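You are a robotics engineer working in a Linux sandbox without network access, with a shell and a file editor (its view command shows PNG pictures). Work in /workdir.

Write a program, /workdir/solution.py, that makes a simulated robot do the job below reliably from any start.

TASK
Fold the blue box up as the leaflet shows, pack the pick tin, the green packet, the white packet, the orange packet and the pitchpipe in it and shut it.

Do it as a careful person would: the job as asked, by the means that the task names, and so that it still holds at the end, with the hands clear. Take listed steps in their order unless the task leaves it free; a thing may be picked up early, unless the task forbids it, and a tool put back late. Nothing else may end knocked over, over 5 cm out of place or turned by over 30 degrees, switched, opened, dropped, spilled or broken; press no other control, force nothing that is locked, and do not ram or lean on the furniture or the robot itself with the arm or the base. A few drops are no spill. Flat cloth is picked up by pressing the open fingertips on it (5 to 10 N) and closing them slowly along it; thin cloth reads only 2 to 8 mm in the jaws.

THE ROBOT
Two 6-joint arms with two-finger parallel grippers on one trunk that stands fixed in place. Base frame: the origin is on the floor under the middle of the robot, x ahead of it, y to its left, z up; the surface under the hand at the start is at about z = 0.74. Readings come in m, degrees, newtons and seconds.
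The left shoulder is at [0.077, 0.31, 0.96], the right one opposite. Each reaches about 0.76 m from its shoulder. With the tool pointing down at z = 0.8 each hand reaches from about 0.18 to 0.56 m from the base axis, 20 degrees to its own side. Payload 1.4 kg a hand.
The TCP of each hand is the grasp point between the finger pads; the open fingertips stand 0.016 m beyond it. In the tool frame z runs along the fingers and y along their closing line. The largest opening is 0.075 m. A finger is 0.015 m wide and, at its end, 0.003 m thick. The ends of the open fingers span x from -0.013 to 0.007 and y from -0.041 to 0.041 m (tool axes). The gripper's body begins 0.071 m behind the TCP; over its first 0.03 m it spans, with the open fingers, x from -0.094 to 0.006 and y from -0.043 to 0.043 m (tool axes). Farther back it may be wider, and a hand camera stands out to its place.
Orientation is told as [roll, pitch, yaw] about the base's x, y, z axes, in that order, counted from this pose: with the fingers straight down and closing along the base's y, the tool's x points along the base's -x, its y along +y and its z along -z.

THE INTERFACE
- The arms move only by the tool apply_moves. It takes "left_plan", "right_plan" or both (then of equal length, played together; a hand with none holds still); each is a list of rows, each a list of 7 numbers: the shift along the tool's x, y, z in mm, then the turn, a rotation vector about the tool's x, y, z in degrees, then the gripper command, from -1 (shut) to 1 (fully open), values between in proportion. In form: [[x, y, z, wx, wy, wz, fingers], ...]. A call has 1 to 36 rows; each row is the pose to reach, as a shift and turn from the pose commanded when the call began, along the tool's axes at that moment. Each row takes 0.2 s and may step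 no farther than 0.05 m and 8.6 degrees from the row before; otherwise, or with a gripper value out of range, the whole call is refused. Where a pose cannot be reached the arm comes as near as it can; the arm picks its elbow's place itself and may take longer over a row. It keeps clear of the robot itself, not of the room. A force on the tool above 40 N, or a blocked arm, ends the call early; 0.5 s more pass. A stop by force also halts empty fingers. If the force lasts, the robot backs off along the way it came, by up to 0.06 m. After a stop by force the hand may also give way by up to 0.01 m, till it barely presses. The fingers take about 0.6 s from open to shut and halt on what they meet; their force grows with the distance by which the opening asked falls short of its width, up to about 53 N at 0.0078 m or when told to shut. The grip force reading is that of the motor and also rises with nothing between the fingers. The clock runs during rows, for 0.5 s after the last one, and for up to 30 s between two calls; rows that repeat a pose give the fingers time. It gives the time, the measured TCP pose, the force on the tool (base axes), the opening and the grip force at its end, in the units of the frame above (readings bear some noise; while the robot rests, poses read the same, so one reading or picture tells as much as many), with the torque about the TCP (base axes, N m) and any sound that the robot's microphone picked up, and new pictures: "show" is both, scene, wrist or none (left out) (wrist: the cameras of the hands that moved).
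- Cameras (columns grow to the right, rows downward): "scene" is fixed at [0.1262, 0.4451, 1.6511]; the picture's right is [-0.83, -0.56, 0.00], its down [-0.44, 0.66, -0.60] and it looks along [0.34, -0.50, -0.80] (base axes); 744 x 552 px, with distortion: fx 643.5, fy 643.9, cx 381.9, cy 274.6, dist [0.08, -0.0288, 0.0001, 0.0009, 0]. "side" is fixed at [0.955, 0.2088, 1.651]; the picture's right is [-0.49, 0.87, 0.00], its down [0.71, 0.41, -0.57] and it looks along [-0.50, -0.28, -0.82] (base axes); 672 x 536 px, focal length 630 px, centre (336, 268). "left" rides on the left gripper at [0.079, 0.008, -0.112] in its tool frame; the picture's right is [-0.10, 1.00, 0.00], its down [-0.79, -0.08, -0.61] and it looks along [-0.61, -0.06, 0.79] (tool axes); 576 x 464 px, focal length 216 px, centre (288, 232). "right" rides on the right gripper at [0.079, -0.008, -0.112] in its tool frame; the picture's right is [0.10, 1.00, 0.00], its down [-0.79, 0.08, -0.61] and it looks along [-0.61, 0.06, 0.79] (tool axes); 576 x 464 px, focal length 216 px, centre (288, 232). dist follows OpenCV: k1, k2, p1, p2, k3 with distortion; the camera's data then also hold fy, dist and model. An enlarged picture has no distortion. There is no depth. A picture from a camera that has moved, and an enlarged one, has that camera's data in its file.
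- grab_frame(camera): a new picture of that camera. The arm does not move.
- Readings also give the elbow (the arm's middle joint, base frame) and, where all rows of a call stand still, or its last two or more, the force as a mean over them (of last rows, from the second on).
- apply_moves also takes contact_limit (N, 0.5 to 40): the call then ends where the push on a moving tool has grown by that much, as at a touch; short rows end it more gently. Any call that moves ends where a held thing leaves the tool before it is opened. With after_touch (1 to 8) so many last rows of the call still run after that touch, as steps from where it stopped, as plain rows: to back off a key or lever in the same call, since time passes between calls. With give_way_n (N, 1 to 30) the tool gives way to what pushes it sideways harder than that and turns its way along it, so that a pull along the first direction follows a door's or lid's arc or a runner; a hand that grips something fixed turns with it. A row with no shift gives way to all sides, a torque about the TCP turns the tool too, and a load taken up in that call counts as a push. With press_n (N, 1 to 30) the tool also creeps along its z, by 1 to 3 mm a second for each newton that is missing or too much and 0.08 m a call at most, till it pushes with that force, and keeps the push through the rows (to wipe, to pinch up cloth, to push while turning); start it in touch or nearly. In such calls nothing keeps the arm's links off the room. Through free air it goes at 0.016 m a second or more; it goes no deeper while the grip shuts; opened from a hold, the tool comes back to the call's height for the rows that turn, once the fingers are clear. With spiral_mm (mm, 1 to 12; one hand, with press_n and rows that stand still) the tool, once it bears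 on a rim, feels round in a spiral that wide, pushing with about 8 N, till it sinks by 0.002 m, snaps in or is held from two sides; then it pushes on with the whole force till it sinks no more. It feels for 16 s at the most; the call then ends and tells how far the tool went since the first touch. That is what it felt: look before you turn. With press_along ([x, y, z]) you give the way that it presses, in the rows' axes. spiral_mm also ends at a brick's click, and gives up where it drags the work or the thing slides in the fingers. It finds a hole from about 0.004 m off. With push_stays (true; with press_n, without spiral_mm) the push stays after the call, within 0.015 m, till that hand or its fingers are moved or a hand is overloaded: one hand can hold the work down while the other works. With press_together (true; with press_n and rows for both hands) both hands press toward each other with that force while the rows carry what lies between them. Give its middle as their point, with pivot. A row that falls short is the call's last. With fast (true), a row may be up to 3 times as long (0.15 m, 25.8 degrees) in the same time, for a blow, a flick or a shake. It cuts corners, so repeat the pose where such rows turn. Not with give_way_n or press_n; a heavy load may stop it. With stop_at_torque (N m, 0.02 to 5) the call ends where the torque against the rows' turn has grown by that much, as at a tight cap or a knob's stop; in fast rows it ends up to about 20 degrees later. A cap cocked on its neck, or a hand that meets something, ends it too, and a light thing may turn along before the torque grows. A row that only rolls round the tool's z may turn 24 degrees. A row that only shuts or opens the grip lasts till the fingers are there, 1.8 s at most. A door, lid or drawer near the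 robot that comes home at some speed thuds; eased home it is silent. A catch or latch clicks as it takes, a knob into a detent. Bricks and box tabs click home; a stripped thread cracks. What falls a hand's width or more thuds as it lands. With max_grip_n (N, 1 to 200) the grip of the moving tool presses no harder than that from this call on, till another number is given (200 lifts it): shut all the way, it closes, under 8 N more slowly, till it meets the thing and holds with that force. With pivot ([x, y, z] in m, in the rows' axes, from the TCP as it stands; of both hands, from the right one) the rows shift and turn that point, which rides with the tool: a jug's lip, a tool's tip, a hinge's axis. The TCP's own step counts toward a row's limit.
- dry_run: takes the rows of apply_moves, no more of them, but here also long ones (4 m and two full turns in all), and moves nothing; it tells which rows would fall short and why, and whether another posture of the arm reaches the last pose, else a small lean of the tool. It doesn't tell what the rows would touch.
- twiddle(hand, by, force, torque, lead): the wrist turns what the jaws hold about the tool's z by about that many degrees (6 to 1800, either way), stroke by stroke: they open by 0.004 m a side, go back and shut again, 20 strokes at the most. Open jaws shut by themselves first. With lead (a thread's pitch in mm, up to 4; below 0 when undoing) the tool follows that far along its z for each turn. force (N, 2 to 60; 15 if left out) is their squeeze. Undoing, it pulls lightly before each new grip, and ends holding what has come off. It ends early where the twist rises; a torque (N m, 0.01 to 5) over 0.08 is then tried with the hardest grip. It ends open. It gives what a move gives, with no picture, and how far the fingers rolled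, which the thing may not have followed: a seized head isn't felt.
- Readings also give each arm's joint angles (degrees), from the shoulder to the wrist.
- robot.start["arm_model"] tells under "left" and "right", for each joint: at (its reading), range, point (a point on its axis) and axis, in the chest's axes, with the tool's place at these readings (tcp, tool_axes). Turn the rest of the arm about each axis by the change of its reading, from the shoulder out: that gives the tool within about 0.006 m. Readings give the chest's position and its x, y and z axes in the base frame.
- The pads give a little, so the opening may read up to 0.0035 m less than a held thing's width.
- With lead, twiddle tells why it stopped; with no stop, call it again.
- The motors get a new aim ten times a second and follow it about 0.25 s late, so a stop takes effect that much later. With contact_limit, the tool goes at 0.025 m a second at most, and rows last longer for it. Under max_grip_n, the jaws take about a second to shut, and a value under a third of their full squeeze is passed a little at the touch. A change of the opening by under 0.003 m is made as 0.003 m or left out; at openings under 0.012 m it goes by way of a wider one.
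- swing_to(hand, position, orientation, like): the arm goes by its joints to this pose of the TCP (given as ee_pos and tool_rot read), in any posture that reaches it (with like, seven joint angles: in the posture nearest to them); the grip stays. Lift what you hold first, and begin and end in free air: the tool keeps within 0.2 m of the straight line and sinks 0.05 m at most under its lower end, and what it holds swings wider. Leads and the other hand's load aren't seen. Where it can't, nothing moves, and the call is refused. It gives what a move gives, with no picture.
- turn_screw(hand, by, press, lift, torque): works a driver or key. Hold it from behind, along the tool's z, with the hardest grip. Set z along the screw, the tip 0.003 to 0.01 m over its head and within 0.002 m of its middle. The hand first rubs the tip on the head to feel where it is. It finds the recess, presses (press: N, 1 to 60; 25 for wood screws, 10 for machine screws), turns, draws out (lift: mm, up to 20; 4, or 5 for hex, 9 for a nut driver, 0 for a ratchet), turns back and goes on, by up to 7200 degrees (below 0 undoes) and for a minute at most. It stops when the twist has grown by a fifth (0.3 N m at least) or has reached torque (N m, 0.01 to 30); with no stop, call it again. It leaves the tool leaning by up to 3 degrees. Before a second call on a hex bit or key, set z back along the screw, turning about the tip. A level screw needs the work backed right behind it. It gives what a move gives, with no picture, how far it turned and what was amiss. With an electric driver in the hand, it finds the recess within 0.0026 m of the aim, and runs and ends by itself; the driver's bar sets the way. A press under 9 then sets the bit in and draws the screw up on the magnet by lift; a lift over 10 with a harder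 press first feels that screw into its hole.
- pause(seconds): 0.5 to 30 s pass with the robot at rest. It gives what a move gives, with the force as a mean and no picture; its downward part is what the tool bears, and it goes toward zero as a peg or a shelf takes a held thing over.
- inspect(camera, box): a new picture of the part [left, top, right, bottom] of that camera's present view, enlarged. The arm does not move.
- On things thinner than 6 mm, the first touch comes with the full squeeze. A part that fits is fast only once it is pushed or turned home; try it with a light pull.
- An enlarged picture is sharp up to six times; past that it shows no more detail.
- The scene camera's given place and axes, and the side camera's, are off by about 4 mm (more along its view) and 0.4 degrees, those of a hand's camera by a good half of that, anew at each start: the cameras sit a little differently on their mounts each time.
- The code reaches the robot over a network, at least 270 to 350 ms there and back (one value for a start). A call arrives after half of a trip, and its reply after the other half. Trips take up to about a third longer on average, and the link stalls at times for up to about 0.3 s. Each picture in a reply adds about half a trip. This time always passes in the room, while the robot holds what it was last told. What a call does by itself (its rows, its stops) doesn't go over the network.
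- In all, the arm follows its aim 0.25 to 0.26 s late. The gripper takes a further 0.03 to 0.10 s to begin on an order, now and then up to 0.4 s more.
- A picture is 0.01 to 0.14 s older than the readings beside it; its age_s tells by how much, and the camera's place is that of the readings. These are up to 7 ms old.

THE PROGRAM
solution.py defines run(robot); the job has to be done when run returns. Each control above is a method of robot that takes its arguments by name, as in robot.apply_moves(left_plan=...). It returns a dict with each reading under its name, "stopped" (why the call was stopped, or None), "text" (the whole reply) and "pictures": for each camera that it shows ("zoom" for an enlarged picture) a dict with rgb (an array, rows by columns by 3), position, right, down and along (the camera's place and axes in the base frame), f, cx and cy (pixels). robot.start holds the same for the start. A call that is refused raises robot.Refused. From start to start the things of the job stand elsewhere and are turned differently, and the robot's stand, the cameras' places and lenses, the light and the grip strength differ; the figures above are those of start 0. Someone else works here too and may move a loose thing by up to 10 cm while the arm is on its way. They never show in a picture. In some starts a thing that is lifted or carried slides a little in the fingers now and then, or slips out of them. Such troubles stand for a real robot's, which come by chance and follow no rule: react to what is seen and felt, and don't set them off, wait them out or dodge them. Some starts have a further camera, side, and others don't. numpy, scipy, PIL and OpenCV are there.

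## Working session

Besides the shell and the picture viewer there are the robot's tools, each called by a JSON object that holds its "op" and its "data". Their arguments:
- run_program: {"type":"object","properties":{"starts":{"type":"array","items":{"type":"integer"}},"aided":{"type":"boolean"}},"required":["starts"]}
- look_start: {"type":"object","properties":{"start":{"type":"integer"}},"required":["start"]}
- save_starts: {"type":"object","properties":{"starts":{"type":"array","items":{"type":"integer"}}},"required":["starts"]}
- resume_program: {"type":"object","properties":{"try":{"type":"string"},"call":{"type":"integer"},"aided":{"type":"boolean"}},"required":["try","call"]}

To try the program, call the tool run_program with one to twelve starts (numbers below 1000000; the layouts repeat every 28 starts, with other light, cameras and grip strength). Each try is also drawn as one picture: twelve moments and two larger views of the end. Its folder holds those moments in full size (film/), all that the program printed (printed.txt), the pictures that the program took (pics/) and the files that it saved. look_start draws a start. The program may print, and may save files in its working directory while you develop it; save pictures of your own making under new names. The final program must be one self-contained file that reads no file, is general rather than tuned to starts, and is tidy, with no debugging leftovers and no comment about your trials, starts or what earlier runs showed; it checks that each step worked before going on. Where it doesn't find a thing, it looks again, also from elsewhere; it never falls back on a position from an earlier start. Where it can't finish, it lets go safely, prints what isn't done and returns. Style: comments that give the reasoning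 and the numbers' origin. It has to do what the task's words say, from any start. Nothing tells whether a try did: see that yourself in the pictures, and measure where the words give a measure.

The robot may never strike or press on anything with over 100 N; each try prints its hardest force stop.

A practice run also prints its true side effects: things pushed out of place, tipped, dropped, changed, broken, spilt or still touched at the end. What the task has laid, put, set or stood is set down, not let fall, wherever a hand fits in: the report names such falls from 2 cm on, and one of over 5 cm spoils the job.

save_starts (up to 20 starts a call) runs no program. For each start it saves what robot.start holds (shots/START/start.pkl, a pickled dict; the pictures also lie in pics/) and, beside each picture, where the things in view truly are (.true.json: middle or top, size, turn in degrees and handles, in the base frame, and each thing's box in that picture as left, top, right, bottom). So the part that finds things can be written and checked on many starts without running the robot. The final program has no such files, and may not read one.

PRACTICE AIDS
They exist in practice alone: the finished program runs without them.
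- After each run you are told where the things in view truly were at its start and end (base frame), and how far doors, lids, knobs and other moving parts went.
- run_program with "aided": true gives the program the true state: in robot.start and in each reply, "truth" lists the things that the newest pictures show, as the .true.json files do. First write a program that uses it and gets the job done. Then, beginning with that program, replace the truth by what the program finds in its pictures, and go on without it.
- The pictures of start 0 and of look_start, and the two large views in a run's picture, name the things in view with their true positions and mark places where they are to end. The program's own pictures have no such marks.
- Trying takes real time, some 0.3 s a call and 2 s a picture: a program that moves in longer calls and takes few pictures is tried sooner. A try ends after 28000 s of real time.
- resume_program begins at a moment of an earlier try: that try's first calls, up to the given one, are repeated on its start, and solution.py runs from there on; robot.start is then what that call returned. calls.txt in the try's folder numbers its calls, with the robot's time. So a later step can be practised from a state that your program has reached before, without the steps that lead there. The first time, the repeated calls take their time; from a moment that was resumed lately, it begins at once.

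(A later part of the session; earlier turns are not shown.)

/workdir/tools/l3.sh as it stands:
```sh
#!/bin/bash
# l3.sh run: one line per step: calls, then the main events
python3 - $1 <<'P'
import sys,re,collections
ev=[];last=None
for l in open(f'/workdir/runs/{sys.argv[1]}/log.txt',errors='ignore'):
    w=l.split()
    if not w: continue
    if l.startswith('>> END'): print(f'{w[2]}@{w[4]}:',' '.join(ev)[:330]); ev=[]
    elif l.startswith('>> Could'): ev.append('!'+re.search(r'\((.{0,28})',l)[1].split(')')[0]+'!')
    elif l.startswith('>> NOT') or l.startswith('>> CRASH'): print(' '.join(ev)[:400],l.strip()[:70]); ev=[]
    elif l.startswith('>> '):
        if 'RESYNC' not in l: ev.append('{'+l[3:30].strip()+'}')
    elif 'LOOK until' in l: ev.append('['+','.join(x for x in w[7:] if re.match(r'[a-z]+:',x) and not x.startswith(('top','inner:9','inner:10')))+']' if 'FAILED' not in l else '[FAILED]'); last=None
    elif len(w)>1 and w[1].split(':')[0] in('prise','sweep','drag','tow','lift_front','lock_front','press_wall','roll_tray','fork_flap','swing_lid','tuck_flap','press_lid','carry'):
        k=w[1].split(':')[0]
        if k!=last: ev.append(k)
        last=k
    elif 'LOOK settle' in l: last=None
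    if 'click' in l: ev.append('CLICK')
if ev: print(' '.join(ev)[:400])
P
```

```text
truly, at the start (base frame, m): blue box middle [0.435, -0.084, 0.741], turned -82.0 degrees; pick tin middle [0.457, 0.164, 0.748], turned -126.0 degrees; blue box inside top [0.436, -0.083, 0.743], turned -82.0 degrees; green packet middle [0.301, 0.125, 0.749], turned -119.0 degrees; white packet middle [0.607, 0.122, 0.748], turned 132.0 degrees; orange packet middle [0.522, -0.279, 0.75], turned 145.0 degrees; pitchpipe middle [0.382, -0.339, 0.748], turned 65.0 degrees; hand brush middle [0.355, 0.385, 0.889], turned -88.0 degrees; blue box left front ear middle [0.322, 0.011, 0.741], turned to -0.0 degrees (shut 90.0, open 0.0); blue box right front ear middle [0.354, -0.207, 0.741], turned to -0.0 degrees (shut 90.0, open 0.0); blue box left side middle [0.418, 0.025, 0.741], turned to 0.0 degrees (shut 90.0, open 0.0); blue box wall top middle [0.314, -0.102, 0.741], turned to -0.0 degrees (shut 90.0, open 0.0); blue box right side middle [0.451, -0.193, 0.741], turned to 0.0 degrees (shut 90.0, open 0.0); blue box inner wall middle [0.288, -0.105, 0.741], turned to 0.0 degrees (shut 90.0, open 0.0); blue box front wall middle [0.34, -0.098, 0.741], turned to -0.0 degrees (shut 90.0, open 0.0); blue box left back ear middle [0.512, 0.039, 0.741], turned to 0.0 degrees (shut 90.0, open 0.0)
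truly, at the end (base frame, m): blue box middle [0.362, -0.086, 0.741], turned -93.0 degrees; pick tin middle [0.398, -0.051, 0.751], turned 91.0 degrees; blue box inside top [0.364, -0.086, 0.743], turned -93.0 degrees; green packet middle [0.342, -0.035, 0.752], turned 178.0 degrees; white packet middle [0.339, -0.083, 0.751], turned -3.0 degrees; orange packet middle [0.338, -0.132, 0.753], turned 174.0 degrees; pitchpipe middle [0.393, -0.126, 0.751], turned 61.0 degrees; blue box right lid wing middle [0.363, -0.168, 0.771], turned to 90.4 degrees (shut 90.0, open 0.0); blue box right side middle [0.358, -0.173, 0.765], turned to 89.3 degrees (shut 90.0, open 0.0); blue box right front ear middle [0.291, -0.14, 0.765], turned to 89.6 degrees (shut 90.0, open 0.0); blue box wall top middle [0.294, -0.083, 0.789], turned to 90.1 degrees (shut 90.0, open 0.0); blue box lid middle [0.369, -0.086, 0.788], turned to 92.7 degrees (shut 90.0, open 0.0); blue box lid flap middle [0.302, -0.083, 0.769], turned to 86.9 degrees (shut 90.0, open 0.0); blue box inner wall middle [0.297, -0.083, 0.765], turned to 89.0 degrees (shut 90.0, open 0.0); blue box front wall middle [0.29, -0.083, 0.765], turned to 89.4 degrees (shut 90.0, open 0.0); blue box right back ear middle [0.428, -0.149, 0.765], turned to 89.4 degrees (shut 90.0, open 0.0)
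truly, parts that move: blue box left front ear turns from 90 (shut) to 0 (open) degrees: -0 at the start, -29.9 to 161.3 on the way, 89.6 at the end; blue box right front ear turns from 90 (shut) to 0 (open) degrees: -0 at the start, -30.4 to 157.4 on the way, 89.6 at the end; blue box left side turns from 90 (shut) to 0 (open) degrees: 0 at the start, -0.1 to 147.3 on the way, 89.3 at the end; blue box wall top turns from 90 (shut) to 0 (open) degrees: -0 at the start, -0 to 96.4 on the way, 90.1 at the end; blue box right side turns from 90 (shut) to 0 (open) degrees: 0 at the start, -0.1 to 147.4 on the way, 89.3 at the end; blue box inner wall turns from 90 (shut) to 0 (open) degrees: 0 at the start, 0 to 110.6 on the way, 89 at the end; blue box front wall turns from 90 (shut) to 0 (open) degrees: -0 at the start, -0.4 to 90.5 on the way, 89.4 at the end; blue box left back ear turns from 90 (shut) to 0 (open) degrees: 0 at the start, -29.8 to 158 on the way, 89.4 at the end
done

start 192: the program ran to its end; ended at 882 s after 476 calls; force stops 0; side effects: none; picture: runs/108_start192/film.png
truly, at the start (base frame, m): blue box middle [0.385, -0.049, 0.741], turned -83.0 degrees; pick tin middle [0.514, 0.207, 0.748], turned 131.0 degrees; blue box inside top [0.387, -0.049, 0.743], turned -83.0 degrees; green packet middle [0.415, 0.208, 0.749], turned 96.0 degrees; white packet middle [0.314, 0.179, 0.748], turned 144.0 degrees; orange packet middle [0.517, -0.249, 0.75], turned -96.0 degrees; pitchpipe middle [0.591, -0.303, 0.748], turned 107.0 degrees; blue box front wall middle [0.29, -0.06, 0.741], turned to -0.0 degrees (shut 90.0, open 0.0); blue box right front ear middle [0.301, -0.17, 0.741], turned to -0.0 degrees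 (shut 90.0, open 0.0); blue box wall top middle [0.264, -0.064, 0.741], turned to -0.0 degrees (shut 90.0, open 0.0); blue box inner wall middle [0.237, -0.067, 0.741], turned to -0.0 degrees (shut 90.0, open 0.0); blue box left front ear middle [0.275, 0.049, 0.741], turned to -0.0 degrees (shut 90.0, open 0.0); blue box left side middle [0.372, 0.06, 0.741], turned to 0.0 degrees (shut 90.0, open 0.0); blue box right side middle [0.398, -0.158, 0.741], turned to 0.0 degrees (shut 90.0, open 0.0); hand brush middle [0.405, 0.385, 0.889], turned -88.0 degrees; blue box left back ear middle [0.466, 0.072, 0.741], turned to 0.0 degrees (shut 90.0, open 0.0)
truly, at the end (base frame, m): blue box inside top [0.337, -0.094, 0.743], turned -95.0 degrees; blue box right lid wing middle [0.332, -0.176, 0.772], turned to 90.2 degrees (shut 90.0, open 0.0); blue box right side middle [0.327, -0.18, 0.765], turned to 89.3 degrees (shut 90.0, open 0.0); blue box wall top middle [0.267, -0.087, 0.789], turned to 90.5 degrees (shut 90.0, open 0.0); blue box lid middle [0.342, -0.094, 0.79], turned to 91.6 degrees (shut 90.0, open 0.0); blue box lid flap middle [0.275, -0.088, 0.772], turned to 87.8 degrees (shut 90.0, open 0.0); blue box inner wall middle [0.271, -0.088, 0.765], turned to 88.6 degrees (shut 90.0, open 0.0); blue box front wall middle [0.264, -0.087, 0.765], turned to 89.4 degrees (shut 90.0, open 0.0); blue box back wall middle [0.408, -0.1, 0.765], turned to 87.2 degrees (shut 90.0, open 0.0); sponge middle [0.402, 0.675, 0.866]; hand brush middle [0.405, 0.385, 0.889], turned -88.0 degrees; blue box left lid wing middle [0.346, -0.014, 0.772], turned to 95.0 degrees (shut 90.0, open 0.0); blue box left side middle [0.343, -0.007, 0.765], turned to 89.3 degrees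 (shut 90.0, open 0.0); sanding block middle [0.485, 0.675, 0.865], turned -84.0 degrees
truly, parts that move: blue box front wall turns from 90 (shut) to 0 (open) degrees: -0 at the start, -0 to 90.6 on the way, 89.4 at the end; blue box right front ear turns from 90 (shut) to 0 (open) degrees: -0 at the start, -29.7 to 159.7 on the way, 89.6 at the end; blue box wall top turns from 90 (shut) to 0 (open) degrees: -0 at the start, -0 to 92.5 on the way, 90.5 at the end; blue box inner wall turns from 90 (shut) to 0 (open) degrees: -0 at the start, -0 to 110.1 on the way, 88.6 at the end; blue box left front ear turns from 90 (shut) to 0 (open) degrees: -0 at the start, -28.9 to 160.6 on the way, 89.6 at the end; blue box left side turns from 90 (shut) to 0 (open) degrees: 0 at the start, -0.1 to 147.1 on the way, 89.3 at the end; blue box right side turns from 90 (shut) to 0 (open) degrees: 0 at the start, -0.1 to 147.2 on the way, 89.3 at the end; blue box left back ear turns from 90 (shut) to 0 (open) degrees: 0 at the start, -28.8 to 160.9 on the way, 90.1 at the end
done

start 194: the program ran to its end; ended at 849 s after 470 calls; force stops 0; side effects: none; picture: runs/108_start194/film.png
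truly, at the start (base frame, m): blue box middle [0.417, -0.083, 0.741], turned -106.0 degrees; pick tin middle [0.369, 0.148, 0.748], turned -105.0 degrees; blue box inside top [0.418, -0.083, 0.743], turned -106.0 degrees; green packet middle [0.535, 0.084, 0.749], turned 154.0 degrees; white packet middle [0.668, 0.121, 0.748], turned 71.0 degrees; orange packet middle [0.514, -0.405, 0.75], turned -177.0 degrees; pitchpipe middle [0.604, -0.322, 0.748], turned 39.0 degrees; hand brush middle [0.455, 0.335, 0.889], turned -88.0 degrees; blue box right front ear middle [0.292, -0.161, 0.741], turned to -0.0 degrees (shut 90.0, open 0.0); blue box right side middle [0.386, -0.189, 0.741], turned to 0.0 degrees (shut 90.0, open 0.0); blue box right back ear middle [0.477, -0.215, 0.741], turned to 0.0 degrees (shut 90.0, open 0.0); sponge middle [0.452, 0.625, 0.866]; blue box front wall middle [0.325, -0.056, 0.741], turned to -0.0 degrees (shut 90.0, open 0.0); blue box wall top middle [0.299, -0.049, 0.741], turned to -0.0 degrees (shut 90.0, open 0.0); blue box inner wall middle [0.274, -0.041, 0.741], turned to -0.0 degrees (shut 90.0, open 0.0); blue box back wall middle [0.508, -0.11, 0.741], turned to -0.0 degrees (shut 90.0, open 0.0)
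truly, at the end (base frame, m): blue box middle [0.357, -0.117, 0.741], turned -92.0 degrees; blue box inside top [0.359, -0.118, 0.743], turned -92.0 degrees; blue box right lid wing middle [0.358, -0.2, 0.773], turned to 89.1 degrees (shut 90.0, open 0.0); blue box right side middle [0.354, -0.204, 0.765], turned to 89.3 degrees (shut 90.0, open 0.0); blue box wall top middle [0.289, -0.115, 0.789], turned to 90.3 degrees (shut 90.0, open 0.0); blue box lid flap middle [0.297, -0.115, 0.775], turned to 88.6 degrees (shut 90.0, open 0.0); blue box lid middle [0.364, -0.118, 0.791], turned to 90.6 degrees (shut 90.0, open 0.0); blue box front wall middle [0.285, -0.115, 0.765], turned to 89.4 degrees (shut 90.0, open 0.0); blue box inner wall middle [0.292, -0.115, 0.765], turned to 88.8 degrees (shut 90.0, open 0.0); blue box back wall middle [0.43, -0.12, 0.765], turned to 87.2 degrees (shut 90.0, open 0.0); blue box left lid wing middle [0.364, -0.038, 0.774], turned to 98.5 degrees (shut 90.0, open 0.0); sponge middle [0.452, 0.625, 0.866]; blue box left side middle [0.36, -0.031, 0.765], turned to 89.3 degrees (shut 90.0, open 0.0); hand brush middle [0.455, 0.335, 0.889], turned -88.0 degrees
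truly, parts that move: blue box right front ear turns from 90 (shut) to 0 (open) degrees: -0 at the start, -28.2 to 159.2 on the way, 89.6 at the end; blue box right side turns from 90 (shut) to 0 (open) degrees: 0 at the start, 0 to 146.9 on the way, 89.3 at the end; blue box right back ear turns from 90 (shut) to 0 (open) degrees: 0 at the start, -28.1 to 162.8 on the way, 89.8 at the end; blue box front wall turns from 90 (shut) to 0 (open) degrees: -0 at the start, -0 to 90.5 on the way, 89.4 at the end; blue box wall top turns from 90 (shut) to 0 (open) degrees: -0 at the start, -0 to 93.3 on the way, 90.3 at the end; blue box inner wall turns from 90 (shut) to 0 (open) degrees: -0 at the start, -0 to 110.8 on the way, 88.8 at the end; blue box back wall turns from 90 (shut) to 0 (open) degrees: -0 at the start, -0.1 to 90.5 on the way, 87.2 at the end; blue box right lid wing turns from 90 (shut) to 0 (open) degrees: 0 at the start, 0 to 155.5 on the way, 89.1 at the end
done
```

```bash
cd /workdir && cp -r src old/src_108 && cat b.sh && grep -n stopped runs/108_start184/log.txt | head; wc -l src/*.py
```

```text
#!/bin/bash
cd /workdir; cat "$@" > solution.py; python3 -m py_compile solution.py
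195:308 carry:1432 l(98,285,39)w75F(3,-4,7) box(-1,3,1)1/0 stopped in row 4 (left hand): the force on the tool passed its limit at 42 N (the readings are from 
196:>> Could not pack all five things (stopped in row 4 (left hand): the force on the tool passed its limit at 42 N (the readings are from after the stop); the commanded pose is now the measured one); looking again.
   176 src/10_geom.py
   155 src/20_box.py
   478 src/30_vision.py
   284 src/40_hands.py
   554 src/50_place.py
   577 src/60_job.py
   118 src/90_dev.py
  2342 total
```

```bash
cd /workdir && tools/l3.sh 108_start184 | head -150 | cut -c1-220
```

```text
survey@34: 
lay_out@68: drag drag []
raise_sides@124: prise [ls:19(18)] sweep [ls:85(85),lfe:-15(-16),lbe:-17(-16)] prise [rs:17(18)] sweep [rs:84(84),rfe:-14(-15),rbe:-16(-15)]
turn_ears@188: [ls:80(79),lfe:91(90)] [ls:85(86),lbe:91(90)] [rs:80(81),rfe:88(89)] [rs:85(85),rbe:91(90)]
build_front@212: lift_front lock_front CLICK [front:88(91),ls:89(89),rs:89(88)]
crease_back@226: roll_tray [floor:0(0),back:38(38)]
fold_flap@260: carry fork_flap [back:8(8),flap:63(63)]
fold_wings@302: sweep [lw:23(22)] sweep [ls:82(89),lw:97(97)] sweep [ls:82(89),rw:90(91)]
pack@438: carry !stopped in row 4 (left hand! [ls:82(89)] carry [ls:80(89),lbe:90(90),rbe:105(90)] [lbe:84(90),rbe:89(90)] carry [lbe:89(90),rbe:89(90)] carry [lbe:89(90),rbe:89(90)] carry [lbe:89(90),rbe:89(90)] carry [
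shut@471: swing_lid tuck_flap press_lid [back:87(87),lid:92(91),flap:69(90)]
withdraw@472: 
```

```bash
cd /workdir && sed -n 185,215p runs/108_start184/log.txt | cut -c1-260; cat src/50_place.py
```

```text
294 sweep:1749 l(187,12,25)w0F(-3,2,1) r(188,-135,34)w0F(0,-1,2) box(-0,2,3)1/1 
295 sweep:1752 l(185,7,8)w0F(-2,3,8) r(187,-111,5)w0F(3,-2,-3) box(-1,9,18)1/11 rw:10 
296 sweep:1755 l(183,8,-1)w0F(-5,8,24) r(185,-54,12)w0F(2,-2,5) box(-1,9,15)1/11 rw:160 
297 sweep:1757 l(183,8,-1)w0F(-6,8,25) r(187,-111,81)w0F(0,-1,-2) box(-1,9,15)1/11 rw:91 
298 sweep:1759 l(188,12,86)w0F(4,-3,-3) box(-3,9,1)1/0 
302 LOOK until:1193 4p 0.6s 663/609 e(-1,3)0.7 s(-5,-4)1 ls:82(89) rw:90(91)
>> END fold_wings call 302 t=580 real=767 cpu=35
303 still_there:1418 l(98,277,54)w75F(3,-1,1) box(-1,3,1)1/0 
306 LOCATE still_there:1419 3p pick :(-2,1)0 moved 2
307 carry:1431 l(98,278,48)w75F(1,-1,5) box(-1,3,1)1/0 
308 carry:1432 l(98,285,39)w75F(3,-4,7) box(-1,3,1)1/0 stopped in row 4 (left hand): the force on the tool passed its limit at 42 N (the readings are from 
>> Could not pack all five things (stopped in row 4 (left hand): the force on the tool passed its limit at 42 N (the readings are from after the stop); the commanded pose is now the measured one); looking again.
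309 let_go:1179 l(98,285,39)w75F(-5,-2,4) box(-1,3,1)1/0 
310 let_go:1179 box(-1,3,1)1/0 
311 rise:1040 box(-1,3,1)1/0 
314 LOOK until:1193 3p 0.3s 473/415 e(-1,2)0.8 s(-5,-4)1 ls:82(89)
315 still_there:1418 r(100,277,112)w75F(4,4,0) box(-1,2,1)1/0 
318 LOCATE still_there:1419 3p pick :(-6,-7)0 moved 9
319 carry:1431 r(102,285,47)w75F(2,3,0) box(-1,2,1)1/0 
320 carry:1432 r(102,286,10)w75F(-6,-6,4) box(-1,2,1)1/0 
321 carry:1433 r(102,287,10)w42F(-2,-2,3) box(-1,2,1)1/0 
322 carry:1439 r(101,286,61)w42F(-1,-1,-2) box(-1,2,1)1/0 
323 carry:1440 r(25,172,61)w42F(1,1,-3) box(-1,2,1)1/0 
324 carry:1449 r(25,170,8)w42F(-1,-1,3) box(-1,2,1)1/0 
325 carry:1453 r(26,171,9)w50F(0,0,0) box(-1,2,1)1/0 
326 carry:1454 r(26,173,79)w50F(0,0,-3) box(-1,2,1)1/0 
329 LOCATE carry:1455 3p pick :(2,-15)-1 moved 9
332 LOOK until:1193 3p 0.4s 488/420 e(-0,3)0.7 s(-5,-4)1 ls:80(89) lbe:90(90) rbe:105(90)
333 still_there:1418 l(20,179,57)w75F(0,1,2) box(-0,3,1)1/0 
334 still_there:1418 l(20,180,57)w75F(1,1,1) box(-0,3,1)1/0 
337 LOCATE still_there:1419 3p pick :(0,1)-1 moved 16


# --------------------------------------------------------------------------- the workplace

# What stands around the table, as blocks in the frame at its front right corner (m), measured in
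# views from above and made 8 mm larger for the error of that frame.
ROOM = [((0, 0, -0.05), (0.8, 0.7, -0.005)),  # the table itself, which the tips may come close to
        ((-0.1, -0.2, -0.7), (1, 0, 1)),  # the wall
        ((0.03, 0.715, -0.7), (1, 1.5, 0.115)),  # the bench
        ((0.137, 0.67, 0.105), (0.193, 0.97, 0.195)),  # the brush that overhangs the bench
        ((0.53, 0.1, 0), (0.8, 0.65, 0.3))]  # the leaflet
# Where the fingers come down beside the flat blank, for its sides and for the lid's wings.
LANES = {'side': rectangle(-20, 45, -165, 165) * MM, 'wing': rectangle(95, 155, -165, 165) * MM}
# Where the flat blank is pressed to drag it: on its ears. A larger panel would spread the push,
# and with it the table's friction, so widely that the fingers slip when they turn the blank.
PRESS_POINTS = np.array([(x, y, CARD + 2) for x in (-96, 93) for y in (-109, 109)])
# How a thing is taken: the tip stands in `frame`, which lies under the thing's middle, and `rim`
# holds points around the thing's underside in that frame.
Grip = collections.namedtuple('Grip', 'hand tip frame rim')


def distance_map(plan, outlines):
    """For each cell of a plan, how far it is from the nearest outline (m)."""
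    return cv2.distanceTransform(np.uint8(plan.draw(outlines) < 0.3), cv2.DIST_L2, 5) * plan.cell


class Workplace:
    """What is known of the table, the box and the things, and the moves that all steps share."""

    def __init__(self, robot):
        self.hands = Hands(robot)
        self.eyes = Eyes(robot, self.hands)
        self.table = self.box = None
        # Out to the left, an arm is out of the fixed cameras' way wherever they hang.
        self.parked = {'left': Tip((100, 540, 995), yaw=50), 'right': Tip((260, -270, 1000), yaw=25)}
        self.station = None  # the frame at which the box is to lie for the present step
        self.doubts = {}  # for each crease that has been worked since the last look: its range
        self.places = {}  # the frames of the things
        self.laid = collections.Counter()  # how often each of those in the box has been put there
        self.packed = set()  # those that are done with

    def move_box(self, box):
        """Note where the box is, and with it what has been put in."""
        for thing in self.laid.keys() & self.places.keys():
            self.places[thing] = box.frame @ inverse(self.box.frame) @ self.places[thing]
        self.box = box

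    # ---- moving

    def blocks(self, without=None):
        return ([(self.table, *block) for block in ROOM] + self.box.blocks()
                + [thing.block(frame) for thing, frame in self.places.items() if thing != without])

    def go(self, step=30, turn=8, dwell=0.0, grip=None, holding=False, frame=None, **ways):
        self.hands.go(self.box.frame if frame is None else frame, ways, step, turn, dwell, grip, holding)

    def travel(self, frame=None, **goals):
        self.hands.travel(self.box.frame if frame is None else frame, goals, self.blocks())

    def travel_alone(self, frame=None, **goals):
        """Travel, and park a hand that has no goal where it is out of the way and of the picture."""
        frame = self.box.frame if frame is None else frame
        self.travel(frame, **{h: goals.get(h) or self.parked[h].but(carry=inverse(frame)) for h in HANDS})

    def approach(self, **goals):
        """Bring the hands over their work, and see that nothing has been moved meanwhile."""
        before = self.box.frame
        self.travel_alone(**goals)
        if self.look() and self.things_on(self.work_area()) or self.misplaced(0.7):
            raise Trouble('something has been moved')
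        if gap(before, self.box.frame)[0] > 0.008:
            self.travel(**goals)

    def bear(self, frame, tips, force):
        """Press shut fingers on the flat card, and learn from it how high they truly are."""
        self.go(frame=frame, step=10, **{h: [tip.shifted(0, 0, 14), tip, tip.pressing(force)]
                                         for h, tip in tips.items()})
        for hand in tips:
            self.eyes.feel(hand, TABLE + CARD * MM)

    def let_go(self):
        """Open the jaws a little where they are, and take the hands up."""
        for hand in HANDS:
            with contextlib.suppress(Trouble):
                self.hands.grip(hand, min(OPEN, self.hands.width(hand) + 30))
        self.hands.rise(TABLE + 0.2)

    def until(self, what, done, attempt, tries=7):
        """Repeat an attempt until the pictures show that it has worked."""
        for _ in range(tries):
            if done():
                return
            try:
                self.settle()
                attempt()
            except Trouble as trouble:
                print(f'Could not {what} ({trouble}); looking again.')
                self.let_go()
            self.look(step_back=True)
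        if not done():
            raise Trouble(f'could not {what}')

    # ---- looking

    def angle(self, crease):
        return self.box.angles.get(crease, 0.0)

    def expect(self, creases):
        """Note what a move should do to some creases: (likely, least, most) for each."""
        for name, (likely, *span) in creases.items():
            self.box, self.doubts[name] = creased(self.box, name, likely), span

    def over_blank(self):
        """A frame at the flat blank's middle, or as near to it as the hands reach."""
        middle = apply(self.box.frame, [0.058, 0, 0])
        return on_table(min(middle[0], 0.5), middle[1], heading(self.table))

    def tour(self):
        """Views of the blank from postures like those of the work, spread over each joint's range."""
        views, frame = self.eyes.views(()), self.over_blank()
        for (x, y, z), (nod, tilt), yaw, aside in (((-140, 150, 170), (12, 0), -25, 0),
                                                   ((-190, 112, 75), (-3, 8), -80, 0),
                                                   ((-70, 110, 75), (-12, 25), -35, -60),
                                                   ((40, 130, 90), (-28, 15), 0, 0),
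                                                   ((-110, 140, 100), (0, 10), 15, -50),
                                                   ((-50, 70, 80), (-15, 20), -10, 90)):
            tips = {h: Tip((x, s * y + aside, z), (nod, s * tilt), s * yaw) for h, s in SIGN.items()}
            if not all(self.has_room(h, [(tip, frame)], 0.015, ease=45) for h, tip in tips.items()):
                continue
            try:
                self.travel(frame, **tips)
            except Trouble:
                continue  # the other views are enough
            views += [self.eyes.view(hand) for hand in HANDS]
        return views + self.eyes.views(())

    def survey(self):
        """Find the table, the blank and the things, and learn the errors of cameras and joints."""
        for hands in ((), ['right'], HANDS):
            self.hands.rise(1.04)
            self.hands.travel(np.eye(4), self.parked, [])
            views = self.eyes.views(hands)
            self.table = find_table(views)
            self.box = find_box(views, Box(on_table(0.45, 0), {}), 0.35, 180)
            views = self.tour()
            self.eyes.forget()
            self.box = self.eyes.fit(views, self.box, {}, (25, 18, 12, 8, 5, 3, 2), learn=True)
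            # Had the blank been moved meanwhile, the hands' views before and after would not all agree.
            agrees = {view: (seen := agreement([view], self.box))[1] > 0.7 * seen[0] - 20 for view in views}
            if all(agrees[view] for view in views if view.camera in HANDS):
                break
        else:
            raise Trouble('could not find the flat blue box')
        if not any(agrees[view] for view in views if view.camera == 'side'):
            self.eyes.fixed = ['scene']  # there is no side camera, or something stands in its way
        self.table = find_table(views)
        # The right hand parks as near to the wall as it may, which leaves the left one most room.
        self.parked['right'] = self.parked['right'].shifted(0, min(0, self.table[1, 3] / MM + 435), 0)
        for thing in THINGS:
            self.find(thing, views, least=0.8)
        tips = {h: Tip((-25, s * 62, CARD + 2), (-18, s * 16)) for h, s in SIGN.items()}
        frame = self.over_blank()
        if self.reach_for_box(tips, frame):
            self.bear(frame, tips, 14)
            self.bear(frame, tips, 6)
            self.go(frame=frame, **{h: [tip.shifted(0, 0, 60)] for h, tip in tips.items()})

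    def look(self, step_back=False):
        """Bring the box's place and creases up to date, if need be also from other places. Tells
        whether one of the things has been moved."""
        def fits(box, share):
            in_view, met = agreement(views, box)
            return met > max(60, share * in_view)

        def guesses():
            """As expected; or moved; or moved, and with the last folds sprung back or not made."""
            yield self.box
            for share in (1, 0.6, 0) if self.doubts else (1,):
                sprung = {name: max(low, share * self.angle(name)) for name, (low, _) in self.doubts.items()}
                yield find_box(views, self.box.folded(sprung), 0.15, 45)

        for x, y, z in ((0, 0, 0), (-60, 170, 170), (-110, 120, 220)):
            if z and step_back:
                self.travel(**{h: Tip((x, s * y, z), yaw=-s * 35) for h, s in SIGN.items()})
            views = self.eyes.views([h for h in HANDS if z or self.hands.tip(h)[2, 3] < 0.98])
            tracked = (self.eyes.track(views, guess, self.doubts) for guess in guesses())
            if box := next((box for box in tracked if fits(box, 0.65)), None):
                break
        else:
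            raise Trouble('the box is not to be seen as it should be')
        if fits(box, 0.8):
            box = self.eyes.fit(views, box, {n: 3 for n, a in box.angles.items() if a > 3}, (4, 2), learn=True)
        self.move_box(box)
        self.doubts = {}
        return any([self.has_moved(thing, views) for thing in list(self.places) if thing not in self.packed])

    def ground(self, thing, points):
        """The height at which a thing would lie at these points; nan beside the table's top."""
        height = np.where(self.on_top(points), TABLE, np.nan)
        for name, t in self.box.poses().items():
            if t[2, 2] > 0.9:
                local = apply(inverse(t), points)
                rise = (CARD * MM - local[..., 2]) / t[2, 2]
                over = inside(PANELS[name].outline, local[..., :2] + rise[..., None] * t[2, :2])
                height = np.where(over, points[..., 2] + rise, height)
        for other in self.packed - {thing}:  # it may have slipped and fallen on one of these
            over = inside(apply(self.places[other], other.footprint())[:, :2], points[..., :2])
            height = np.where(over, self.places[other][2, 3] + other.size[2] * MM, height)
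        return height

    def on_top(self, points, margin=0.0):
        """Which points lie on the table, this far within its edges and short of the leaflet."""
        x, y = np.moveaxis(apply(inverse(self.table), points)[..., :2], -1, 0)
        return (x > margin) & (x < 0.52 - margin) & (y > margin) & (y < 0.71 - margin)

    def find(self, thing, views, span=None, close=False, least=0.55):
        """Seek a thing within `span` of where it was, or else all over the table. In full view it
        scores 0.83 to 0.95; a corner of an arm scores under 0.5, one of the leaflet up to 0.77."""
        middle = self.places[thing][:3, 3] if span else apply(self.table, [0.26, 0.35, 0])
        ground = functools.partial(self.ground, thing)
        frame = find_thing(views, thing, middle, span or 0.45, ground, close, least)
        if frame is None:
            return False
        # Its two ends look alike, so it is taken to have turned the shorter way.
        before = heading(self.places.get(thing, frame))
        turn = 0 if thing.round else wrap(heading(frame) - before, 180)
        self.places[thing] = pose(frame[:3, 3], rot_z(before + turn))
        return True

    def has_moved(self, thing, views):
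        """Whether a thing is found elsewhere, after a picture has shown bare wood in its place. Views
        flatter than 37 degrees don't count: their errors are drawn out far along the table."""
        def shows_wood(view):  # and not the bench or the brush's bristles, which have the same hue
            sight = np.linspace([*before[:3, 3], 0.01], [*view.pose[:3, 3], 0.01], 60)
            return (distances([(self.table, *block) for block in ROOM[1:]], sight).min() > 0
                    and sample(view.shows('wood'), view.project(core)).mean() > 0.5)
< truncated lines 268-325 >
...fset, turn, hand, nod in itertools.product(offsets, turns, hands, nods):
            across, start = thing.size[abs(wrap(turn, 180)) < 45], frame @ pose(axes=rot_z(turn))
            width = min(across + play + abs(wrap(turn, 90)), OPEN)
            # The lowest corner of the fingers stays 4 mm off the table.
            tip = Tip((offset, 0, 4 + 6 * abs(math.sin(math.radians(nod)))), (nod, 0), 0, width)
            if self.has_room(hand, [(tip, start), (tip.shifted(0, 0, 50), start)], margin, thing):
                yield Grip(hand, tip, start, thing.footprint() @ rot_z(turn))

    def lift_for(self, thing, grip, end):
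        """How high a thing has to be lifted (mm) to take the grip's frame to `end`: a little, or
        over the box's walls. None if the hand can't do it."""
        hand, tip, start, rim = grip
        down = tip.but(width=np.ptp(rim[:, 1]) / MM + 8).shifted(0, 0, 2)
        if gap(start, end)[1] > 120 or not self.has_room(hand, [(down, end)], -0.001, thing):
            return None
        frames = [blend(end, start, k / 12) for k in range(13)]
        for lift in (15, 26, 57):
            underside = np.vstack([apply(frame, rim + [0, 0, (lift + 4) * MM]) for frame in frames])
            way = [(down.shifted(0, 0, max(50, lift + 15)), end)]
            way += [(down.shifted(0, 0, lift), frame) for frame in frames]
            if (distances(self.blocks(thing), np.insert(underside, 3, 0, axis=1)).min() > 0.009
                    and self.has_room(hand, way, 0.005, thing)):
                return lift
        return None

    def still_there(self, thing, hand, tip, frame):
        """Measure a thing from above a tip, and tell whether it lies about where it was thought to.
        The camera of a hand that leans hangs low, so such a hand stays higher if there is room."""
        before, above = self.places[thing], tip.shifted(0, 0, 50)
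        higher = above.shifted(0, 0, 2.5 * max(0, np.linalg.norm(tip.lean) - 26))
        self.travel_alone(frame, **{hand: higher if self.has_room(hand, [(higher, frame)], 0.01) else above})
        self.locate(thing, hand)
        shift, turn = gap(before, self.places[thing])
        return shift < 0.012 and turn < 15

    def carry(self, thing, grip, end, lift):
        """Take a thing and set it down with the grip's frame at `end`. Nothing is taken where a
        closer look shows it elsewhere."""
        hand, tip, start, _ = grip
        before = self.places[thing]
        if not self.still_there(thing, hand, tip, start):
            return
        start = self.places[thing] @ inverse(before) @ start
        self.travel_alone(start, **{hand: tip.shifted(0, 0, 40)})
        self.go(frame=start, step=15, dwell=0.2, **{hand: [tip]})
        self.hands.grip(hand, 0, 25)
        across = self.hands.width(hand)
        if not 10 < across < tip.width - 5:
            raise Trouble(f'the jaws did not close on the {thing.name}')
        held = tip.but(width=across, squeeze=True)
        try:
            self.go(frame=start, step=20, holding=True, **{hand: [held.shifted(0, 0, lift)]})
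            self.go(frame=end, step=25, holding=True, **{hand: [held.shifted(0, 0, lift)]})
        except Slipped:
            self.places[thing] = on_table(*self.hands.tip(hand)[:2, 3])  # the first place to look
            raise
        except Trouble as trouble:
            print(f'The {thing.name} is put back ({trouble}).')
            end = start
            self.go(frame=end, step=20, holding=True, **{hand: [held.shifted(0, 0, lift)]})
        self.places[thing] = end @ inverse(start) @ self.places[thing]
        self.go(frame=end, step=12, dwell=0.2, holding=True,
                **{hand: [held.shifted(0, 0, 8), held.pressing(2)]})
        self.hands.opening[hand] = across + 8
        free = tip.but(width=across + 8)
        self.go(frame=end, dwell=0.4, grip=200, **{hand: [free]})
        self.go(frame=end, step=15, **{hand: [free.shifted(0, 0, 20), free.shifted(0, 0, max(50, lift + 15))]})
        self.locate(thing, hand)

    def extent(self, thing):
        """The low and the high corner of a thing in the box's frame (mm)."""
        rim = apply(inverse(self.box.frame) @ self.places[thing], thing.footprint())[:, :2] / MM
        return np.array([rim.min(0), rim.max(0)])

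    def in_box(self, thing, slack=14.0):
        """Whether a thing lies within the free part of the floor, or at most this far (mm) beyond it."""
        low, high = self.extent(thing) - FREE_FLOOR
        return max(*-low, high[0] - 5, high[1]) < slack  # the back ears give way by 5 mm

    def free_spots(self, thing, keep_out, near):
        """The 25 points next to `near` that leave a thing 20 mm clear of `keep_out` and the others."""
        plan = Plan(self.places[thing][:3, 3], 0.3, 0.005)
        radius = np.linalg.norm(thing.footprint(), axis=1).max()
        others = [apply(frame, t.footprint()) for t, frame in self.places.items() if t != thing]
        good = self.on_top(plan.points, 0.065) & (distance_map(plan, others + keep_out) > radius + 0.02)
        spots = plan.points[::4, ::4][good[::4, ::4]]
        return spots[np.argsort(np.linalg.norm(spots - near, axis=1))[:25]]

    def shift_thing(self, thing, goals):
        """Move a thing to the first of these frames that a hand can take it to. The pads also hold
        it when they meet its faces 30 degrees askew, which helps in tight places."""
        here, goals = self.places[thing], list(itertools.islice(goals, 16))
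        turns = [0, 180, 90, 270] + [k + skew for skew in (15, -15, 30, -30) for k in (0, 180)]
        grips = self.grips(thing, here, turns, (-18, -8, -28, -38, -48, 5, 18))
        for grip, goal in ((grip, goal) for grip in grips for goal in goals):
            end = goal @ inverse(here) @ grip.frame
            if lift := self.lift_for(thing, grip, end):
                self.carry(thing, grip, end, lift)
                return True
        return False

    def move_thing(self, thing, spots):
        """Move a thing, turned as it is, to the first of these spots that it can be brought to. Where
        no grip fits, as under the brush or far away, it is raked."""
        here = self.places[thing]
        if self.shift_thing(thing, (pose(spot, here[:3, :3]) for spot in spots)):
            return True
        start, rim = pose(here[:3, 3]), thing.footprint() @ here[:3, :3].T + [0, 0, 0.012]
        for spot in spots[:8]:
            frames, way = [blend(start, pose(spot), k / 6) for k in range(7)], unit(spot - start[:3, 3])
            swept = np.vstack([apply(frame, rim) for frame in frames[1:]])
            if distances(self.blocks(thing), np.insert(swept, 3, 0, axis=1)).min() < 0.004:
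                continue
            for slant, bearing, hand, yaw in itertools.product((15, 30, 45), (0, 45, -45, 90, -90), HANDS,
                                                               (0, 30, -30, 60, -60, 90, -90)):
                tip = Tip((0, 0, thing.size[2] + 2), slant * (rot_z(bearing) @ way)[:2], yaw)
                poses = [(tip.shifted(0, 0, 14), start), (tip.shifted(0, 0, 50), frames[-1])]
                if self.has_room(hand, poses + [(tip.pressing(8), frame) for frame in frames], 0.008, thing):
                    self.rake(thing, hand, tip, frames[-1])
                    return True
        return False

    def rake(self, thing, hand, tip, end):
        """Press a leaning fingertip on a thing and slide it to this frame. The hand comes by the same
        way, just above the thing, so that it passes under what overhangs the table."""
        if not self.still_there(thing, hand, tip, end):
            return
        start = pose(self.places[thing][:3, 3])
        pulling = tip.pressing(8, 3 * unit(end[:3, 3] - start[:3, 3])[:2])
        self.go(frame=end, **{hand: [tip.shifted(0, 0, 14)]})
        self.go(frame=start, step=20, **{hand: [tip.shifted(0, 0, 14)]})
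        self.go(frame=start, step=6, **{hand: [tip, tip.pressing(8)]})
        self.places[thing] = end @ inverse(start) @ self.places[thing]
        self.go(frame=end, step=12, **{hand: [pulling, tip.pressing(8), tip, tip.shifted(0, 0, 50)]})
        self.locate(thing, hand)

    def things_on(self, outlines):
        """The things outside the box that lie within 8 mm of these outlines."""
        def touches(thing, frame):
            plan = Plan(frame[:3, 3], 0.06, 0.002)
            return (plan.draw([apply(frame, thing.footprint(8))]) * plan.draw(outlines)).max() > 0.5

        return [t for t, frame in self.places.items() if not self.in_box(t) and touches(t, frame)]

    def make_room(self, keep_out):
        for _ in range(3):
            for thing in self.things_on(keep_out):
                self.move_thing(thing, self.free_spots(thing, keep_out, self.places[thing][:3, 3]))

    # ---- moving the box

    def nodded(self, hand, tip, end):
        """The tip, nodded just enough for the hand to follow the box to this frame, or None."""
        def follows(tip, frame):
            return (all(self.hands.posture(hand, tip.pressing(force), frame) is not None for force in (0, 14))
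                    and self.has_room(hand, [(tip.shifted(0, 0, 40), frame)], 0.005))

        for nod in (*range(-10, -52, -8), 4):
            tip = tip.but(lean=(rot_z(tip.yaw) @ [nod, 0, 0])[:2])
            if all(follows(tip, blend(self.box.frame, end, share)) for share in (0, 1, 0.5)):
                return tip
        return None

    def reach_for_box(self, tips, frame=None):
        """Bring hands over the box. Tells whether all is still where it was."""
        before = self.box.frame
        self.travel_alone(frame, **{h: tip.shifted(0, 0, 55) for h, tip in tips.items()})
        return not self.look() and gap(before, self.box.frame)[0] < 0.012

    def drag(self, end):
        """Press on the flat blank with both hands and take it along: the fingers grip card (0.75)
        better than the table does (0.55). That friction holds the soft arms back, so each pulls by
        about as much, and aims ahead by what it still lags. Before the fingers lift, their aims
        are brought back to where they are."""
        def lag(hand):
            return (tips[hand].place - apply(inverse(end), self.hands.tip(hand)[:3, 3]) / MM)[:2]

        def at_most(vector, limit):
            return vector * limit / max(limit, np.linalg.norm(vector))

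        def presser(hand, point):
            x, y, _ = point - apply(inverse(halfway), self.hands.chain[hand].points[0]) / MM
            return self.nodded(hand, Tip(point, yaw=math.degrees(math.atan2(y, x))), end)

        def awkwardness(pair):  # the hands like to be side by side, and near to the robot
            left, right = apply(halfway, np.array(pair) * MM)
            return unit(right - left)[1] + max(left[0], right[0])

        def crowding(tips):
            states = [{h: np.r_[self.hands.posture(h, tip, frame), 0] for h, tip in tips.items()}
                      for frame in (self.box.frame, halfway, end)]
            return -min(self.hands.clearance(state, []).min() for state in states)

        halfway = blend(self.box.frame, end, 0.5)
        choices = ({hand: presser(hand, point) for hand, point in zip(HANDS, pair)}
                   for pair in sorted(itertools.permutations(PRESS_POINTS, 2), key=awkwardness)[:6])
        _, tips = first_free((crowding(tips) if all(tips.values()) else 1, tips) for tips in choices)
        if not all(tips.values()):
            raise Trouble('the hands do not reach the blank')
        if not self.reach_for_box(tips):
            return
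        self.bear(self.box.frame, tips, 12)
        back, self.box = inverse(end) @ self.box.frame, Box(end, self.box.angles)
        pull, ahead = {h: at_most(lag(h), 5.5) for h in HANDS}, {h: np.zeros(2) for h in HANDS}
        self.go(**{h: [tip.but(carry=back).pressing(12, pull[h])] for h, tip in tips.items()})
        for _ in range(3):
            self.go(step=15, turn=5, **{h: [tip.shifted(*ahead[h], 0).pressing(12, pull[h])]
                                        for h, tip in tips.items()})
            if all(np.linalg.norm(lag(h)) < 3 for h in HANDS):
                break
            ahead = {h: at_most(ahead[h] + lag(h), 15) for h in HANDS}
        tips = {h: tip.shifted(*-lag(h), 0) for h, tip in tips.items()}
        self.go(**{h: [tip.pressing(12), tip, tip.shifted(0, 0, 8), tip.shifted(0, 0, 70)]
                   for h, tip in tips.items()})

    def tow(self, end):
        """Pinch a standing side and lead the box over the table by it."""
        for hand in HANDS[::-1]:
            pinch = self.nodded(hand, Tip((0, SIGN[hand] * 90, 18), width=44), end)
            if pinch and self.angle(hand + ' side') > 55:
                break
        else:
            raise Trouble('no hand reaches a side of the box')
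        if not self.reach_for_box({hand: pinch}):
            return
        shut = pinch.but(width=0).shifted(0, -SIGN[hand] * 3.5, 0)
        self.go(step=15, dwell=0.4, **{hand: [pinch, shut]})
        self.move_box(Box(end, self.box.angles))
        self.go(step=15, turn=5, dwell=0.4, holding=True, **{hand: [shut.shifted(0, 0, 1)]})
        self.go(**{hand: [pinch, pinch.shifted(0, 0, 55)]})

    def misplaced(self, strictness=1.0):
        shift, turn = gap(self.box.frame, self.station)
        closing = self.angle('lid') > 20  # then no hand can get at a side, so it is left where it is
        return not closing and max(shift / 0.022, turn / 8) * strictness > 1

    def settle(self):
        """Bring the box to its station, and the things out of its way."""
        strictness = 1.0
        for stroke in range(9):
            if not self.misplaced(strictness):
                self.make_room(self.work_area())
                return
            strictness = 2.0 if stroke < 4 else 1.1
            # It is turned about a point near the blank's middle, where it sweeps least table.
            pivot = pose((0.05, 0, 0))
            start, goal = self.box.frame @ pivot, self.station @ pivot
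            strokes = math.ceil(gap(start, goal)[1] / 50 + 0.01)
            way = [blend(start, goal, k / (10 * strokes)) @ inverse(pivot) for k in range(10 * strokes + 1)]
            self.make_room([o for frame in way for o in Box(frame, self.box.angles).outlines()]
                           + self.work_area())
            standing = max(self.angle(h + ' side') for h in HANDS) > 55
            (self.tow if standing else self.drag)(way[10])
            self.look(step_back=True)
        raise Trouble('the box does not come to its place')

    def work_area(self):
        """The part of the table that the box and the fingers need at the station."""
        outlines = Box(self.station, self.box.angles).outlines()
        return outlines + [apply(self.station, lane) for panel, lane in LANES.items()
                           if min(self.angle(f'{h} {panel}') for h in HANDS) < 60]
```

```bash
cd /workdir && cat tools/ov.py | head -50; ls runs/108_start184 | head; ls runs/108_start184/pics | grep -E '^3(0|1)' ; grep -E '^(30[3-9])' runs/108_start184/calls.txt | cut -c1-400
```

```text
exec(open('/workdir/tools/dumps.py').read())
ims=[]; R=float(os.environ.get('R',1)); S=int(os.environ.get('S',400))
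for n in sys.argv[2:]:
    d,W,views=load(f'/workdir/runs/{sys.argv[1]}/look{n}.pkl'); row=[]
    c=apply(W.box.frame,eval(os.environ.get('C','[0.06,0,0.01]')))
    for v in views[-4:]:
        k=2; im=overlay(v,W.box,k) if not os.environ.get('RAW') else cv2.resize(v.rgb[:,:,::-1],None,fx=k,fy=k,interpolation=cv2.INTER_CUBIC); x,y=v.project(c)*k; r=(150 if v.joints is None else 230)*k*R; h=S/2
        M=np.float32([[h/r,0,h-x*h/r],[0,h/r,h-y*h/r]]); row.append(cv2.warpAffine(np.ascontiguousarray(im),M,(S,S),flags=cv2.INTER_AREA))
    ims.append(row)
m=max(map(len,ims)); cv2.imwrite('/workdir/v/a.png',np.vstack([np.hstack(r+[np.zeros((S,S,3),np.uint8)]*(m-len(r))) for r in ims]))
calls.txt
film
film.png
log.txt
look026.pkl
look031.pkl
look039.pkl
look049.pkl
look054.pkl
look064.pkl
300_scene.json
300_scene.png
301_left.json
301_left.png
302_right.json
302_right.png
304_side.json
304_side.png
305_scene.json
305_scene.png
306_left.json
306_left.png
307_right.json
307_right.png
313_side.json
313_side.png
314_scene.json
314_scene.png
315_left.json
315_left.png
316_right.json
316_right.png
318_side.json
318_side.png
319_scene.json
319_scene.png
303 589.4 s apply_moves
304 589.9 s grab_frame
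305 590.5 s grab_frame
306 591.0 s grab_frame
307 593.0 s apply_moves
308 595.5 s apply_moves
309 596.9 s apply_moves
```

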